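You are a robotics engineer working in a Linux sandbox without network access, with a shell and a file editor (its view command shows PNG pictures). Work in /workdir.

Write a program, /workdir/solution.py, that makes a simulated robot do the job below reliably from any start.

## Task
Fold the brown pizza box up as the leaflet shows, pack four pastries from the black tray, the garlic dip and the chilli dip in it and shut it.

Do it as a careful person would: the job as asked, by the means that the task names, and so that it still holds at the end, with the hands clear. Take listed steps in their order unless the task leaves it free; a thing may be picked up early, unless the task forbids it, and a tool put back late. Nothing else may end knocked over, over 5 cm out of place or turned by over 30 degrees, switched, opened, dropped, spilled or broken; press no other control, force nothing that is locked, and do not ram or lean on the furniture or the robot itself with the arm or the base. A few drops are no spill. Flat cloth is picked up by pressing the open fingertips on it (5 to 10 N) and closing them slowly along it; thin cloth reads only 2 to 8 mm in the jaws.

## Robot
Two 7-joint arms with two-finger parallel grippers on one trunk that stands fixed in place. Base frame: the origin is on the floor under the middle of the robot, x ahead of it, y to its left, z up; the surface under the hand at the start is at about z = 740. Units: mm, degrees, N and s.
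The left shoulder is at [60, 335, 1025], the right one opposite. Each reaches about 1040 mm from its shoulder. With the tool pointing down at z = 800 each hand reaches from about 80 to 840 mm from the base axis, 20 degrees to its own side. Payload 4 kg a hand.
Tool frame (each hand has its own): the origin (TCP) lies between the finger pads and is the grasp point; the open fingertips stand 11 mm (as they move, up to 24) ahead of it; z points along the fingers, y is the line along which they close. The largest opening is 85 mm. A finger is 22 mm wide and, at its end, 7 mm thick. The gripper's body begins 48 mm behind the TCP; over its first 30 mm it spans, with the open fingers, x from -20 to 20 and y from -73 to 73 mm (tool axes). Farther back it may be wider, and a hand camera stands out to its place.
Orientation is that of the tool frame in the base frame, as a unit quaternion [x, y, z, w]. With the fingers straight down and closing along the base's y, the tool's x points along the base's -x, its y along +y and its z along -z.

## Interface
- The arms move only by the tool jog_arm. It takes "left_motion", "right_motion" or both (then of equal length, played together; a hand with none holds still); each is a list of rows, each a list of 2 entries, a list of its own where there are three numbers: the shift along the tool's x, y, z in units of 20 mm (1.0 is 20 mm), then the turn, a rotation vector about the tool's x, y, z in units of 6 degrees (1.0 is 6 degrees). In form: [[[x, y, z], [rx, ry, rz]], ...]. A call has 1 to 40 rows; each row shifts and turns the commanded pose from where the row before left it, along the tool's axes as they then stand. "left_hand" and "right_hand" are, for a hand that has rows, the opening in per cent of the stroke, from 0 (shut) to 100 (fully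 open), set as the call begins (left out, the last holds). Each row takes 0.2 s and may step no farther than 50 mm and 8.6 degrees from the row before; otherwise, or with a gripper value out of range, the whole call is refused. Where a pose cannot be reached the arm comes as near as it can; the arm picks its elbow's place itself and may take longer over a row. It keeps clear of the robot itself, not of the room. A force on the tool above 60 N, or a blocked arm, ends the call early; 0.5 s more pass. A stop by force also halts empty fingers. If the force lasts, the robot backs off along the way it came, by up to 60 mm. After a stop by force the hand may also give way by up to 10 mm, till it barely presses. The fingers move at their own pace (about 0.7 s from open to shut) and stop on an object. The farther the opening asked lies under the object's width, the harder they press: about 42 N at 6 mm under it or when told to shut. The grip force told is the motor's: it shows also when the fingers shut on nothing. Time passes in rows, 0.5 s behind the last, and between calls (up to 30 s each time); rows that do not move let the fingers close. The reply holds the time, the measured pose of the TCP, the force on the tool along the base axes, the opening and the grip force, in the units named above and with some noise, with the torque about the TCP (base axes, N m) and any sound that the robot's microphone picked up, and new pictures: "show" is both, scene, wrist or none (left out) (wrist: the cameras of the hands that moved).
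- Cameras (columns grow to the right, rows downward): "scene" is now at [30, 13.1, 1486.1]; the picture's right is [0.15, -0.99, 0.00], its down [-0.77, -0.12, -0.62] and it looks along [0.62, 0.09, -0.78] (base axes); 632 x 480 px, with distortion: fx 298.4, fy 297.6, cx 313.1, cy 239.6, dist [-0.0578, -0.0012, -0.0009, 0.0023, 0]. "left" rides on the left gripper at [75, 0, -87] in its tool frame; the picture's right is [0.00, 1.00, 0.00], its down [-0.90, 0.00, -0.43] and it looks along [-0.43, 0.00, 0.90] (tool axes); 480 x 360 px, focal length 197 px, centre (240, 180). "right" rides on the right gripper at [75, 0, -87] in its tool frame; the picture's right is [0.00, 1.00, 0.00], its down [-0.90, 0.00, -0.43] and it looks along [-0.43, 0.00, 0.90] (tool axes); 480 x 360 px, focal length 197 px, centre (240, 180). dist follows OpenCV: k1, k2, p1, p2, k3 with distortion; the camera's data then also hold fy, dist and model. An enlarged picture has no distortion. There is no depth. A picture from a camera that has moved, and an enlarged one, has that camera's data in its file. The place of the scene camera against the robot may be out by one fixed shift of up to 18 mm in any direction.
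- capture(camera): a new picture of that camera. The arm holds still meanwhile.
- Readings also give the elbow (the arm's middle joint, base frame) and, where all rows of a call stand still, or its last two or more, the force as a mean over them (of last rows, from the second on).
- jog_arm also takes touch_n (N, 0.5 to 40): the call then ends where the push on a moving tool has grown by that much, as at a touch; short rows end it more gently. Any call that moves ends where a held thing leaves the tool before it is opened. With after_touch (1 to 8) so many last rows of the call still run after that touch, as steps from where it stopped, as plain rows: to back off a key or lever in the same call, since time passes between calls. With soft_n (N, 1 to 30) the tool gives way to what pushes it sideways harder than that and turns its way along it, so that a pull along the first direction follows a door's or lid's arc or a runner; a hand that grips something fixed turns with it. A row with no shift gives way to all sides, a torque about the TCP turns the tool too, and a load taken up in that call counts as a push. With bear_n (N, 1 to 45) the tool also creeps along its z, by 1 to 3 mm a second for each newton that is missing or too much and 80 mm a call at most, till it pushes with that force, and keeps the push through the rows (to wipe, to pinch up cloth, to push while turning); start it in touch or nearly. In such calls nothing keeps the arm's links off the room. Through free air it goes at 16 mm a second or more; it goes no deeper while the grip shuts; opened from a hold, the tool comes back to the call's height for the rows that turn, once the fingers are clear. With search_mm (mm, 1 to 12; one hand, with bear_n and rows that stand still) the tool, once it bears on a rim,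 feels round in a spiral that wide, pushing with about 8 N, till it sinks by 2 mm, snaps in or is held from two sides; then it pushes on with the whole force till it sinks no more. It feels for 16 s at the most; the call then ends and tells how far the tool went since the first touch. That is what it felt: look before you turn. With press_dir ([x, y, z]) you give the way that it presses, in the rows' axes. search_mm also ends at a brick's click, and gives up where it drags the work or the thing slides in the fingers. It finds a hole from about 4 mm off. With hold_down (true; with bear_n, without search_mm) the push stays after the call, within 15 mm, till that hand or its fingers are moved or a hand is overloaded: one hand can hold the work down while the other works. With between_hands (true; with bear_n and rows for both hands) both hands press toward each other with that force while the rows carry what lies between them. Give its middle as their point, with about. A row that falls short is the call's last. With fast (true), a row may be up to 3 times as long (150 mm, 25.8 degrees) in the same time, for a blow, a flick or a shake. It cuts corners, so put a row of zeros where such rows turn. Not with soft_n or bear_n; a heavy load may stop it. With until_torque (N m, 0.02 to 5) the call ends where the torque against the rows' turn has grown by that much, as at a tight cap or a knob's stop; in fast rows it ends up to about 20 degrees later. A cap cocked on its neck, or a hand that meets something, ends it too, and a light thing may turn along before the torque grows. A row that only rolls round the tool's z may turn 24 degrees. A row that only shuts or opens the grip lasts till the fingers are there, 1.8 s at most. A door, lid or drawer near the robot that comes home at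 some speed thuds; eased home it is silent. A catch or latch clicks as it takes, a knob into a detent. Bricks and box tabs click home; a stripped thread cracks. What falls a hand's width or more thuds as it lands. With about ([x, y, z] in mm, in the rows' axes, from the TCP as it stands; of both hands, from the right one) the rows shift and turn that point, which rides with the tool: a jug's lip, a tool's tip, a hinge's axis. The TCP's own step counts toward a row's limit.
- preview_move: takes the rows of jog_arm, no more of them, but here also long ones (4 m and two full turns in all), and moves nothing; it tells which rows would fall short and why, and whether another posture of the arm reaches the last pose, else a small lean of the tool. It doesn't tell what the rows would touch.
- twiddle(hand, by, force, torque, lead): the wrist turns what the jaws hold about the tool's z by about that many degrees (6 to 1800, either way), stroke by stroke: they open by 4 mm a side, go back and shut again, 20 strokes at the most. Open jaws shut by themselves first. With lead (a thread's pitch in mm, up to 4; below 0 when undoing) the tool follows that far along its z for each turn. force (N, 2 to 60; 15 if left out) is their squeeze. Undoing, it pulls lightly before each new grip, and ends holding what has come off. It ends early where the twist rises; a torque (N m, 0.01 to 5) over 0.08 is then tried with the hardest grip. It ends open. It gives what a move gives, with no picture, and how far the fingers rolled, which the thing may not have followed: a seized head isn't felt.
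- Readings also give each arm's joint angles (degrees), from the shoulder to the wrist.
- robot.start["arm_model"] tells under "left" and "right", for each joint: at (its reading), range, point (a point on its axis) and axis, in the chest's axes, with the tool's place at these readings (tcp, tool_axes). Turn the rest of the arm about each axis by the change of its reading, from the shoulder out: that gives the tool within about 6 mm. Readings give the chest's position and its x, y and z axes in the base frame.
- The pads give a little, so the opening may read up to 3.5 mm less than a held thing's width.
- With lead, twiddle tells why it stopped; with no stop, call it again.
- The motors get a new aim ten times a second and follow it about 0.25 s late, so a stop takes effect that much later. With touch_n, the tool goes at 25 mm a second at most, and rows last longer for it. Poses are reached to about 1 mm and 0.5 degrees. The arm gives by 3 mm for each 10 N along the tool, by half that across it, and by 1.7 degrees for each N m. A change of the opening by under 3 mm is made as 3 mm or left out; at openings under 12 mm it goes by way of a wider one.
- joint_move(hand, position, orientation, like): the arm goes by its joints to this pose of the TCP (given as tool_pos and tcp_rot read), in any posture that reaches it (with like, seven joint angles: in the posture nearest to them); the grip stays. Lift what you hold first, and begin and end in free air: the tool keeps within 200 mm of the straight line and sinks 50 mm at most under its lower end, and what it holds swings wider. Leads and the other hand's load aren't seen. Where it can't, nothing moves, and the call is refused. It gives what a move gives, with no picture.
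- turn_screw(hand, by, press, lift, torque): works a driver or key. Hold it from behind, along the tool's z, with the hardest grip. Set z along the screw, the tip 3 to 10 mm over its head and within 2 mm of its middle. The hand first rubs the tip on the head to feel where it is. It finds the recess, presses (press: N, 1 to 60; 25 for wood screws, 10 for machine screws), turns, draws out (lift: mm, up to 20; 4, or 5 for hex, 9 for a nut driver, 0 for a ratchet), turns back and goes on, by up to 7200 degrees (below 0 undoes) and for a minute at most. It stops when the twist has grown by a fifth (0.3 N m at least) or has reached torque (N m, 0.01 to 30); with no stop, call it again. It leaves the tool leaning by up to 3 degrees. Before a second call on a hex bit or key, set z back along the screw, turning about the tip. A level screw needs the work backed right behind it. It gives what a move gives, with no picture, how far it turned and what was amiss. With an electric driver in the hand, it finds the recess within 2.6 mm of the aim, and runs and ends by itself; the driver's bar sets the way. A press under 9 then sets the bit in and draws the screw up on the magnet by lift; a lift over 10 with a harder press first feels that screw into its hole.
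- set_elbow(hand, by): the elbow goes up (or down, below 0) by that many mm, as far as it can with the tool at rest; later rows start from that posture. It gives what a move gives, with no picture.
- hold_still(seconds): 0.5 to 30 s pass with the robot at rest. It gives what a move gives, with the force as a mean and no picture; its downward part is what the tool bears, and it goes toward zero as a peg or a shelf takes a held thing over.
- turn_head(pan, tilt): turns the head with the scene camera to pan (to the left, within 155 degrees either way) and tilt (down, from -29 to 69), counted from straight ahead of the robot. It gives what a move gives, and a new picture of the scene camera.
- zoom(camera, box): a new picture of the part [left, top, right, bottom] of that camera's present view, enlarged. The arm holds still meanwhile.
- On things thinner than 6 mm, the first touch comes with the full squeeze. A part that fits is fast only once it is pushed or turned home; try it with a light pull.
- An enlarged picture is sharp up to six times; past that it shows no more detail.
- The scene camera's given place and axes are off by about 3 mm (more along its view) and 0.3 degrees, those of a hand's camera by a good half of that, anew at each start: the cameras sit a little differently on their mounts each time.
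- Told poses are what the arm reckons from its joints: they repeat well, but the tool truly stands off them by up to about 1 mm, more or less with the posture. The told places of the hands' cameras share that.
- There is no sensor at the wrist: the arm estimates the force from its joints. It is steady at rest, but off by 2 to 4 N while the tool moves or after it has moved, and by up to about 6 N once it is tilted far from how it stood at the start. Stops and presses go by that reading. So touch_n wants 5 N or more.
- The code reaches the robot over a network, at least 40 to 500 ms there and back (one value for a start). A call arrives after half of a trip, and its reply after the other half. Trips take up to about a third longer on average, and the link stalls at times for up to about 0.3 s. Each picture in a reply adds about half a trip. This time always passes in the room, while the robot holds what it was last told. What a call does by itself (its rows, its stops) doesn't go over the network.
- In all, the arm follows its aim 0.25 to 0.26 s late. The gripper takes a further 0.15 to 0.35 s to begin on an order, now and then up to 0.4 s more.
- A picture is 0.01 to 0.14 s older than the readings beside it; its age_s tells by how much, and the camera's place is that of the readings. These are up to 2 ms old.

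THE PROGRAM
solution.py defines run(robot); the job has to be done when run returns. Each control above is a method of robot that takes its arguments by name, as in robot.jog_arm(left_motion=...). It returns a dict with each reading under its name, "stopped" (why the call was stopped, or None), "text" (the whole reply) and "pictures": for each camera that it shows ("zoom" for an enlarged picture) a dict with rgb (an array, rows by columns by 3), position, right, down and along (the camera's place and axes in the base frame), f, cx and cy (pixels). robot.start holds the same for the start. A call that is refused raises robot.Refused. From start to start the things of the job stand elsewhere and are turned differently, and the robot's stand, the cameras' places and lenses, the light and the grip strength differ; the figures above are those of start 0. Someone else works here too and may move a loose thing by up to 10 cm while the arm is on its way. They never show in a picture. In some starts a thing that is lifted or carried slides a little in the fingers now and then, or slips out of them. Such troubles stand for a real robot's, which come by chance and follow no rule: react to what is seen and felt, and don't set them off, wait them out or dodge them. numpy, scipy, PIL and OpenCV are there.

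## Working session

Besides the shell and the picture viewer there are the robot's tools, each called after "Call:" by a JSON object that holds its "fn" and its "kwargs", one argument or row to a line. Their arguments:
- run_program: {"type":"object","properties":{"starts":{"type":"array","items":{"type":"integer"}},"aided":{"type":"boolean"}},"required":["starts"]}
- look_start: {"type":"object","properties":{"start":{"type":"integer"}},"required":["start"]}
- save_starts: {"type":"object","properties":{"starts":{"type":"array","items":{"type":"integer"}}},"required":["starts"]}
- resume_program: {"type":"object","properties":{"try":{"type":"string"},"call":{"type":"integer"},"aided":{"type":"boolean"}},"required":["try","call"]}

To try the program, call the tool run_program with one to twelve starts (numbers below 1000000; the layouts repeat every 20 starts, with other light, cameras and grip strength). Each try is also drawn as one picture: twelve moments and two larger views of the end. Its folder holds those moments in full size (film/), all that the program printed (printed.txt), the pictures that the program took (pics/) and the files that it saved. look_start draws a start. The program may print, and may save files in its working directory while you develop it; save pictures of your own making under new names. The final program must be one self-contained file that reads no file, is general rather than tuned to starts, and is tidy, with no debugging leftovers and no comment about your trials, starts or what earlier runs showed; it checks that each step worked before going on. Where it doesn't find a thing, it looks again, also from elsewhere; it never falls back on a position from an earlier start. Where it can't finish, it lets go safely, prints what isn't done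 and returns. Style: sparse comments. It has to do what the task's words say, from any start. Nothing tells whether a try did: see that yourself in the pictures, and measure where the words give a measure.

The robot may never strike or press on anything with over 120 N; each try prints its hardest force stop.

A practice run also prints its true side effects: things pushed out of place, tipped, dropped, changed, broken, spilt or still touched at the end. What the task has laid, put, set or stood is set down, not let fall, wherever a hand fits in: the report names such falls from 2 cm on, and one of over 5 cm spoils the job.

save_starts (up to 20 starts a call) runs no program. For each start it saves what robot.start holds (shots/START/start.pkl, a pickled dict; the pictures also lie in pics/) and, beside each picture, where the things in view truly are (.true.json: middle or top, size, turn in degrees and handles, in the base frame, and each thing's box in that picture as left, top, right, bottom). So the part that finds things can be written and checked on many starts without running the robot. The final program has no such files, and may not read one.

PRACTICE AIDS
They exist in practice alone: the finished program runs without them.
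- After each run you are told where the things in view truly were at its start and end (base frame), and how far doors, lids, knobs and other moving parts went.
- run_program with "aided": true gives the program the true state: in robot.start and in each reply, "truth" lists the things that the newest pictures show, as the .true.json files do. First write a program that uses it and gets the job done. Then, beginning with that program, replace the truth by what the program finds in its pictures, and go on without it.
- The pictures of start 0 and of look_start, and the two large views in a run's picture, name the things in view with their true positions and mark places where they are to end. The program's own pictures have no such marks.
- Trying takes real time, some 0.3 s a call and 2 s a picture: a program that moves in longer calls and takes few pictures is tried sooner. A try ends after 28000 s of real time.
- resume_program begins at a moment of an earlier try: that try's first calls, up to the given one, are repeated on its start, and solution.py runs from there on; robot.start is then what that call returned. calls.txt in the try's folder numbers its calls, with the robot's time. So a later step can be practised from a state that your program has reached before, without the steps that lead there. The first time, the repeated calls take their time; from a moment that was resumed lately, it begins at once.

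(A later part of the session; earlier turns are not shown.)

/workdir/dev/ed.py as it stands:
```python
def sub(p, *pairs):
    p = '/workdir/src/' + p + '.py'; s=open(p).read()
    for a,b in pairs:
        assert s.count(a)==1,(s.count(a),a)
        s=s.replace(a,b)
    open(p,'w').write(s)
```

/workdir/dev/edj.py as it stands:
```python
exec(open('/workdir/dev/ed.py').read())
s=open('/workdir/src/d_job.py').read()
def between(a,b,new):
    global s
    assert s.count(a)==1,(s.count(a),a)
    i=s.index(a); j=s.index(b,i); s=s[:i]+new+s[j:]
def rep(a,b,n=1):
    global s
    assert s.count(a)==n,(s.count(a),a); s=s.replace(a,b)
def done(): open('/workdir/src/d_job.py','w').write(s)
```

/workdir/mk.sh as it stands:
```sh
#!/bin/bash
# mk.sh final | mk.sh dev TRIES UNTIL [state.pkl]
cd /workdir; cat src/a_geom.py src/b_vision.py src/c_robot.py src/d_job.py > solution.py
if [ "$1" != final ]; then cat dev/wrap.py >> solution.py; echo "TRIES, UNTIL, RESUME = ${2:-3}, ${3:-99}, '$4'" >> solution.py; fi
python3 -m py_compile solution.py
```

```bash
cd /workdir; grep -E "PEEK|===|Trouble|TROUBLE" runs/093_start256/log.txt | head -30; cat dev/dry.py | head -60
```

```text
=== 6 raise the back wall from call 161
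   PEEK [('', 0), (' lid flap', 0), (' lid', 4)]
   PEEK [('', 0), (' lid flap', 1), (' lid', 7)]
   PEEK [('', 1), (' lid flap', 1), (' lid', 9)]
   PEEK [('', 1), (' lid flap', 1), (' lid', 10)]
   PEEK [('', 0), (' lid flap', 1), (' lid', 9)]
   PEEK [('', 0), (' back wall', 81), (' lid', 1)]
   PEEK [('', 0), (' lid flap', 1), (' lid', 3)]
   PEEK [('', 0), (' lid flap', 1)]
=== 7 crease the lid from call 191
import pickle,glob,json,sys,traceback,collections
exec(''.join(open(f'/workdir/src/{n}.py').read() for n in('a_geom','b_vision','c_robot','d_job')))
np.set_printoptions(precision=0,suppress=True)
def hand_points(P, w):
    R = orient(*P[3:]); a = tips(w); S = []
    for g in (-1, 1):
        S += [(0, g * (w / 2 + 4), a - d, 10) for d in (8, 22, 36)] + [(0, g * (w / 4 + 18), -28, 16), (0, g * (46 + w / 8), -62, 19), (0, g * 25, -62, 20)]
    S += [(0, 0, -z, 42) for z in (100, 130)] + [(0, 0, -z, 47) for z in (165, 200, 240, 280, 310)] + [(75, 0, -90, 18), (-45, 0, -115, 22), (55, -25, -165, 26), (55, 25, -165, 26)]
    S = np.array(S, float)
    return P[:3] + S[:, :3] @ R.T, S[:, 3]
src=''.join(open(f'/workdir/src/{n}.py').read() for n in('a_geom','b_vision','c_robot','d_job')).split('\n')
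def where(): 
    f=[f for f in traceback.extract_stack() if f.name in Job.__dict__ and f.name not in('attempt','steps')]
    return '>'.join(f'{x.name}:{x.lineno}' for x in f)
W=collections.defaultdict(dict)
def note(kind,value,limit,s):
    if value<limit: k=(kind,where()); W[k][s]=min(W[k].get(s,1e9),round(value))
class Refused(Exception): pass
for s in map(int,sys.argv[1:] or range(20)):
    d=pickle.load(open(f'/workdir/shots/{s}/start.pkl','rb')); c=dict(d['pictures']['scene']); j=json.load(open(glob.glob(f'/workdir/shots/{s}/**/*scene.json',recursive=True)[0]))
    K=V((c['f'],0,c['cx']),(0,j.get('fy',c['f']),c['cy']),(0,0,1)); K2=K.copy(); K2[1,1]=c['f']; c['rgb']=cv2.undistort(c['rgb'],K,V(*j['dist']),None,K2); v=View(c)
    T={}
    for f in glob.glob(f'/workdir/shots/{s}/**/*.true.json',recursive=True):
        e=json.load(open(f)); e=e if isinstance(e,list) else e.get('things',e)
        for t in e: T[t['name']+str(t.get('centre')) if t['name']=='pastry' else t['name']]=t
    b=T['brown pizza box']; fr=1 if abs(b['yaw'])>90 else -1; B=Frame(*b['centre'][:2],wrap(b['yaw']+180*(fr>0)),fr)
    seen=fit(v,B,{},ALL,25,2)[0]; v.correct((np.eye(3),B.centre-seen.centre))
    goods=[(t['name'],V(*t['centre'][:2],t['yaw']*(t['name']=='pastry'),0)) for t in T.values() if t['name'] in KINDS]
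    class R: start=d; Refused=Refused
    job=Job(R); A=job.arms; job.box=B; job.edge=table_edge(v)
    edge=job.edge; P=np.stack(np.meshgrid(np.arange(edge-192,edge+600,2.5),span(650,2.5),indexing='ij'),-1); m=np.zeros(P.shape[:2],np.uint8)
    ps=V(*[g[1] for g in goods if g[0]=='pastry']); ds=V(*[g[1] for g in goods if g[0]!='pastry'])
    for pts,size in((ps,(150,65)),(ds,(100,55))):
        u=unit(np.linalg.svd(pts[:,:2]-pts[:,:2].mean(0))[2][0]); q=P-pts[:,:2].mean(0); m|=((abs(q@u)<size[0])&(abs(q@V(-u[1],u[0]))<size[1]))
    foot=edge+375; m|=(P[...,0]>foot)&(abs(P[...,1]-B.centre[1]+40)<260)
    room=object.__new__(Room); room.corner=P[0,0]; room.free=(cv2.distanceTransform(1-m,cv2.DIST_L2,5)-cv2.distanceTransform(m,cv2.DIST_L2,5))*2.5; job.room=room
    wd=dict.fromkeys(HANDS,85.); TT=[0]
    def swing(h,t): A.aim[h]=t
    A.swing=swing; A.sync=lambda h:None; A.measured=lambda h:A.aim[h]; A.pressing=lambda h,t,f:t; A.squeeze=lambda h:3; A.force=lambda h:0; A.width=lambda h:(3 if wd[h]<1 and 'start_crease' in where() and 'take_front' not in where() or wd[h]<1 and not job.angle('inner') and 'front_wall' not in where() or 'pinch' in where() and not job.angle('inner') else 9.5 if wd[h]<1 else wd[h])
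    rows=collections.defaultdict(list)
    def row(h,t): A.aim[h]=t; rows[h].append(t); return 0
    A.row=row
    def call(control,**kw):
        TT[0]+=kw.get('seconds',.8); A.clicks=2
        for h in HANDS:
            if h+'_hand' in kw: wd[h]=kw[h+'_hand']*.85
        n=max([len(r) for r in rows.values()]+[0]); TT[0]+=.2*n
        for i in range(n):
            Ps={h:rows[h][i] if rows[h] else A.aim[h] for h in HANDS}; pts={h:hand_points(Ps[h],wd[h]) for h in HANDS}
            (p,r),(q,t)=pts.values(); note('hands',(norm(p[:,None]-q)-r[:,None]-t).min(),8,s)
            for h in HANDS:
                if not rows[h]: continue
                p,r=pts[h]; w=wrist_reach(h,Ps[h]); note('far '+h,718-w,0,s); note('close '+h,w-255,0,s)
                note('az '+h,min(135-Ps[h][3]*SIDE[h],205+Ps[h][3]*SIDE[h]),0,s)
                note('robot',(p[:,0]-r-PLATE)[p[:,2]-r<745].min(initial=99),2,s)
                k=(p[:,2]-r<TABLE+223)&(abs(p[:,1]-B.centre[1]+40)<260+r); note('leaflet',((foot+(p[:,2]-TABLE)*.6-p[:,0])*.857-r)[k].min(initial=99),8,s)
                low=p[:,2]-r<TABLE+12
                if low.any() and 'pack' not in where(): note('tray',min(room.clearance(x[None])-y for x,y in zip(p[low],r[low])),0,s)
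                if 'pack' in where() and not any(k in where() for k in('set_down','filled')): note('box',job.room_for(Ps[h],wd[h],34 if h in A.taken_at else 11),4,s)
                if 'pack' not in where(): note('goods',min((np.maximum(norm(p[:,:2]-g[1][:2])-30,p[:,2]-TABLE-29)-r).min() for g in goods) if not job.packed else 99,3,s)
```

```bash
cd /workdir; sed -n 60,120p dev/dry.py; timeout 500 python3 dev/dry.py 2>&1 | tail -40
```

```text
                if 'pack' not in where(): note('goods',min((np.maximum(norm(p[:,:2]-g[1][:2])-30,p[:,2]-TABLE-29)-r).min() for g in goods) if not job.packed else 99,3,s)
        rows.clear(); return dict(text='',stopped=None)
    A.call=call
    job.locate=lambda unsure=():(note('room',room.clearance(job.box.place(OUTLINE[OUTLINE[:,1]<(85 if job.angle('inner') else 999)])),0,s) if not job.angle('back') else 0) or 0
    def ms(side): job.angles[side]=90; job.angles.update({e:(85 if 'ears' in where() else -25) for e in family(side)[1:]})
    job.measure_panel=lambda n:ms(n) if 'side' in n else job.angles.update({n:57 if n=='flap' else 95}); job.measure_lid=lambda:job.angles.update(back=38,floor=38*bool(job.angle('floor'))); job.demand=lambda *a:None; CN=collections.Counter(); job.measure=lambda names,r:(CN.update(r.keys()),job.angles.update({n:{'back':38,'lid':0 if len(r)>1 else 90}.get(n,job.angle(n) if CN[n]%2 else 57 if n=='flap' else 92) for n in r}))
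    def gauge(view,box,angles,ranges,names): return {**angles,**{n:57 if n=='flap' else 90 for n in ranges}}
    job.measure_front=lambda:(job.aside(),job.angles.update(front=52,rim=56,inner=32))
    left=list(goods); cur=[0]
    def seek(kind):
        i=min((i for i,g in enumerate(left) if g[0]==kind),key=lambda i:norm(left[i][1][:2]-job.box.centre[:2])); cur[0]=left.pop(i)[1]; return cur[0]
    job.looks=lambda kind:[[seek(kind)]]; job.outside=lambda *a:[cur[0]]; job.wrist_view=lambda h:None; job.holds=lambda h:True
    def find(kind,view,xs,ys,fallen=False): return [V(xs.mean(),ys.mean(),0,0)] if len(xs)<200 else [g for k,g in left if k==kind and norm(g[:2]-cur[0][:2])<130]
    for h in HANDS: A.aim[h]=V(min(B.centre[0],560),B.centre[1]-70+130*SIDE[h],1050,-180*SIDE[h]*(h==job.edge_hands(B)[1]),0,0)
    out=[]
    for name,step in job.steps()[1:]:
        t0=TT[0]; step(); out.append(f'{TT[0]-t0:.0f}'+(f'{job.box.centre[:2]}' if 'side' in name or 'flap' in name else ''))
    print(s,'edge',edge,' '.join(out),'total',round(TT[0]))
for (kind,w),v in sorted(W.items()): print(kind,w,'n',len(v),sorted(v.items(),key=lambda x:x[1])[:3])
Traceback (most recent call last):
  File "/workdir/dev/dry.py", line 76, in <module>
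    t0=TT[0]; step(); out.append(f'{TT[0]-t0:.0f}'+(f'{job.box.centre[:2]}' if 'side' in name or 'flap' in name else ''))
              ~~~~^^
  File "<string>", line 1322, in back_wall
  File "<string>", line 326, in match
AttributeError: 'NoneType' object has no attribute 'eye'
```

```bash
cd /workdir; sed -i 's/^    left=list(goods); cur=\[0\]/    left=list(goods); cur=[0]; match=lambda *a:1/' dev/dry.py; timeout 560 python3 dev/dry.py 2>&1 | grep -v "^[0-9]* edge" | cut -c1-220 | tail -40
```

```text
close right lay_on_lid:1366>start_crease:1343 n 1 [(9, -12)]
close right lay_on_lid:1366>start_crease:1346 n 1 [(9, -9)]
far left back_wall:1303 n 8 [(17, -17), (13, -14), (11, -13)]
goods front_wall:1216>raise_front:1181>lift_front:1158 n 1 [(4, 2)]
room far_side:1018>slide_to_edge:996 n 3 [(14, -22), (0, -15), (7, -5)]
```

```bash
cd /workdir; sed -n 1303p solution.py; grep -n "def wrist_reach" -B2 -A32 src/c_robot.py; grep -n "def go" -A40 src/c_robot.py
```

```text
            arms.move(front, *map(jaws, np.r_[10:56:9, 45:-1:-9]), step=14)
3-
4-
5:def wrist_reach(hand, tool):
6-    return norm(tool[:3] - 309.5 * orient(*tool[3:])[:, 2] - V(60, 335 * SIDE[hand], 1025))
7-
8-
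9-def easiest(hand, options, poses):
10-    """The first option for which all poses(option) are within the arm's reach, else the one that comes nearest."""
11-    return min(options, key=lambda option: max(max(268 - reach, reach - 705, 0)
12-                                               for reach in (wrist_reach(hand, tool) for tool in poses(option))))
13-
14-
15-def within_reach(hand, tool, rise=0):
16-    """The pose, leaning about the fingertips towards the shoulder or away from it if the arm needs that."""
17-    towards, tip = unit(V(60, 335 * SIDE[hand]) - tool[:2]), drawn_back(tool, -20)[:3]
18-
19-    def leaning(lean):
20-        return pose(tip + 30 * sin(abs(lean)) * Z, tool[3], tool[4:] + lean * towards, 20 * Z)
21-    return leaning(easiest(hand, LEANS, lambda lean: [leaning(lean), shift(leaning(lean), rise * Z)]))
22-
23-
24-class Chain:
25-    """An arm's kinematics."""
26-
27-    def __init__(self, model, chest):
28-        self.axes, self.points = unit(V(*model['axis'])), V(*model['point']) + chest
29-        self.at, self.range = V(*model['at']), V(*model['range'])
30-        self.tcp, self.tool = V(*model['tcp']) + chest, V(*model['tool_axes']).T
31-
32-    def forward(self, joints):
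33-        R, t, points, axes = np.eye(3), np.zeros(3), [], []
34-        for axis, point, angle in zip(self.axes, self.points, joints - self.at):
35-            points.append(R @ point + t)
36-            axes.append(R @ axis)
37-            turn = rot(axis, angle)
113:    def go(self, ways, step=46, turn=8.2, widths=None, **options):
114-        """Takes each hand through its poses, by at most so many mm and degrees a row."""
115-        hands, count = list(ways), max(map(len, ways.values()))
116-        marks = np.stack([[self.aim[hand], *way] + [way[-1]] * (count - len(way)) for hand, way in ways.items()], 1)
117-        path = []
118-        for a, b in zip(marks, marks[1:]):
119-            change = b - a
120-            rows = max(norm(change[:, :3]).max() / step, (abs(change[:, 3]) + norm(change[:, 4:])).max() / turn)
121-            path += list(np.linspace(a, b, int(rows - 1e-6) + 2)[1:])
122-        options.update({hand + '_hand': width / .85 for hand, width in (widths or {}).items() if width is not None})
123-        while path:
124-            part, path = path[:40], path[40:]
125-            motions = {hand + '_motion': [self.row(hand, tools[i]) for tools in part] for i, hand in enumerate(hands)}
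126-            reply = self.call('jog_arm', **motions, **options)
127-            short = ('out of reach' in reply['text']
128-                     or any(self.lag(hand) > 8 + 1.1 * self.force(hand) for hand in hands))
129-            for hand in HANDS:
130-                free = self.aim[hand][2] > TABLE + 90 and self.force(hand) < 4.5 and hand not in self.taken_at
131-                if reply['stopped'] or hand in hands and (short or free and self.lag(hand) > 2.3):
132-                    self.sync(hand)
133-            if not reply['stopped'] and not short:
134-                continue
135-            if 'left the tool' not in (reply['stopped'] or '') or any(hand in self.taken_at for hand in hands):
136-                raise Trouble(reply['stopped'] or 'a pose was out of reach')
137-            path = part + path
138-            now = V(*[self.aim[hand] for hand in hands])
139-            path = path[norm((path - now).reshape(len(path), -1)).argmin():]
140-            return self.go({hand: [tools[i] for tools in path] for i, hand in enumerate(hands)}, step, turn, **options)
141-
142-    def move(self, hand, *way, width=None, **options):
143-        self.go({hand: way}, widths={hand: width}, **options)
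144-
145-    def rise(self, hand, height, **options):
146-        self.move(hand, shift(self.aim[hand], height * Z), **options)
147-
148-    def grip(self, hand, width, rows=3, **options):
149-        self.move(hand, *[self.aim[hand]] * rows, width=width, **options)
150-
151-    def release(self, hand, width):
152-        self.taken_at.pop(hand, None)
153-        self.grip(hand, width)
```

```bash
cd /workdir; cat > /tmp/e.py <<'EOF'
exec(open('/workdir/dev/edj.py').read())
rep("np.r_[10:56:9, 45:-1:-9]", "np.r_[8:49:8, 40:-1:-8]")
done()
EOF
python3 /tmp/e.py; timeout 560 python3 dev/dry.py 2>&1 | grep -v "^[0-9]* edge" | cut -c1-220 | tail -40
```

```text
close right lay_on_lid:1366>start_crease:1343 n 1 [(9, -12)]
close right lay_on_lid:1366>start_crease:1346 n 1 [(9, -9)]
goods front_wall:1216>raise_front:1181>lift_front:1158 n 1 [(4, 2)]
room far_side:1018>slide_to_edge:996 n 3 [(14, -22), (0, -15), (7, -5)]
```

```bash
cd /workdir; ./mk.sh final; awk 'length>120' solution.py | wc -l; cp solution.py final_b.py; rm -rf src_v8; cp -r src src_v8; grep -n "open(\|pickle\|truth" solution.py
```

```text
0
```

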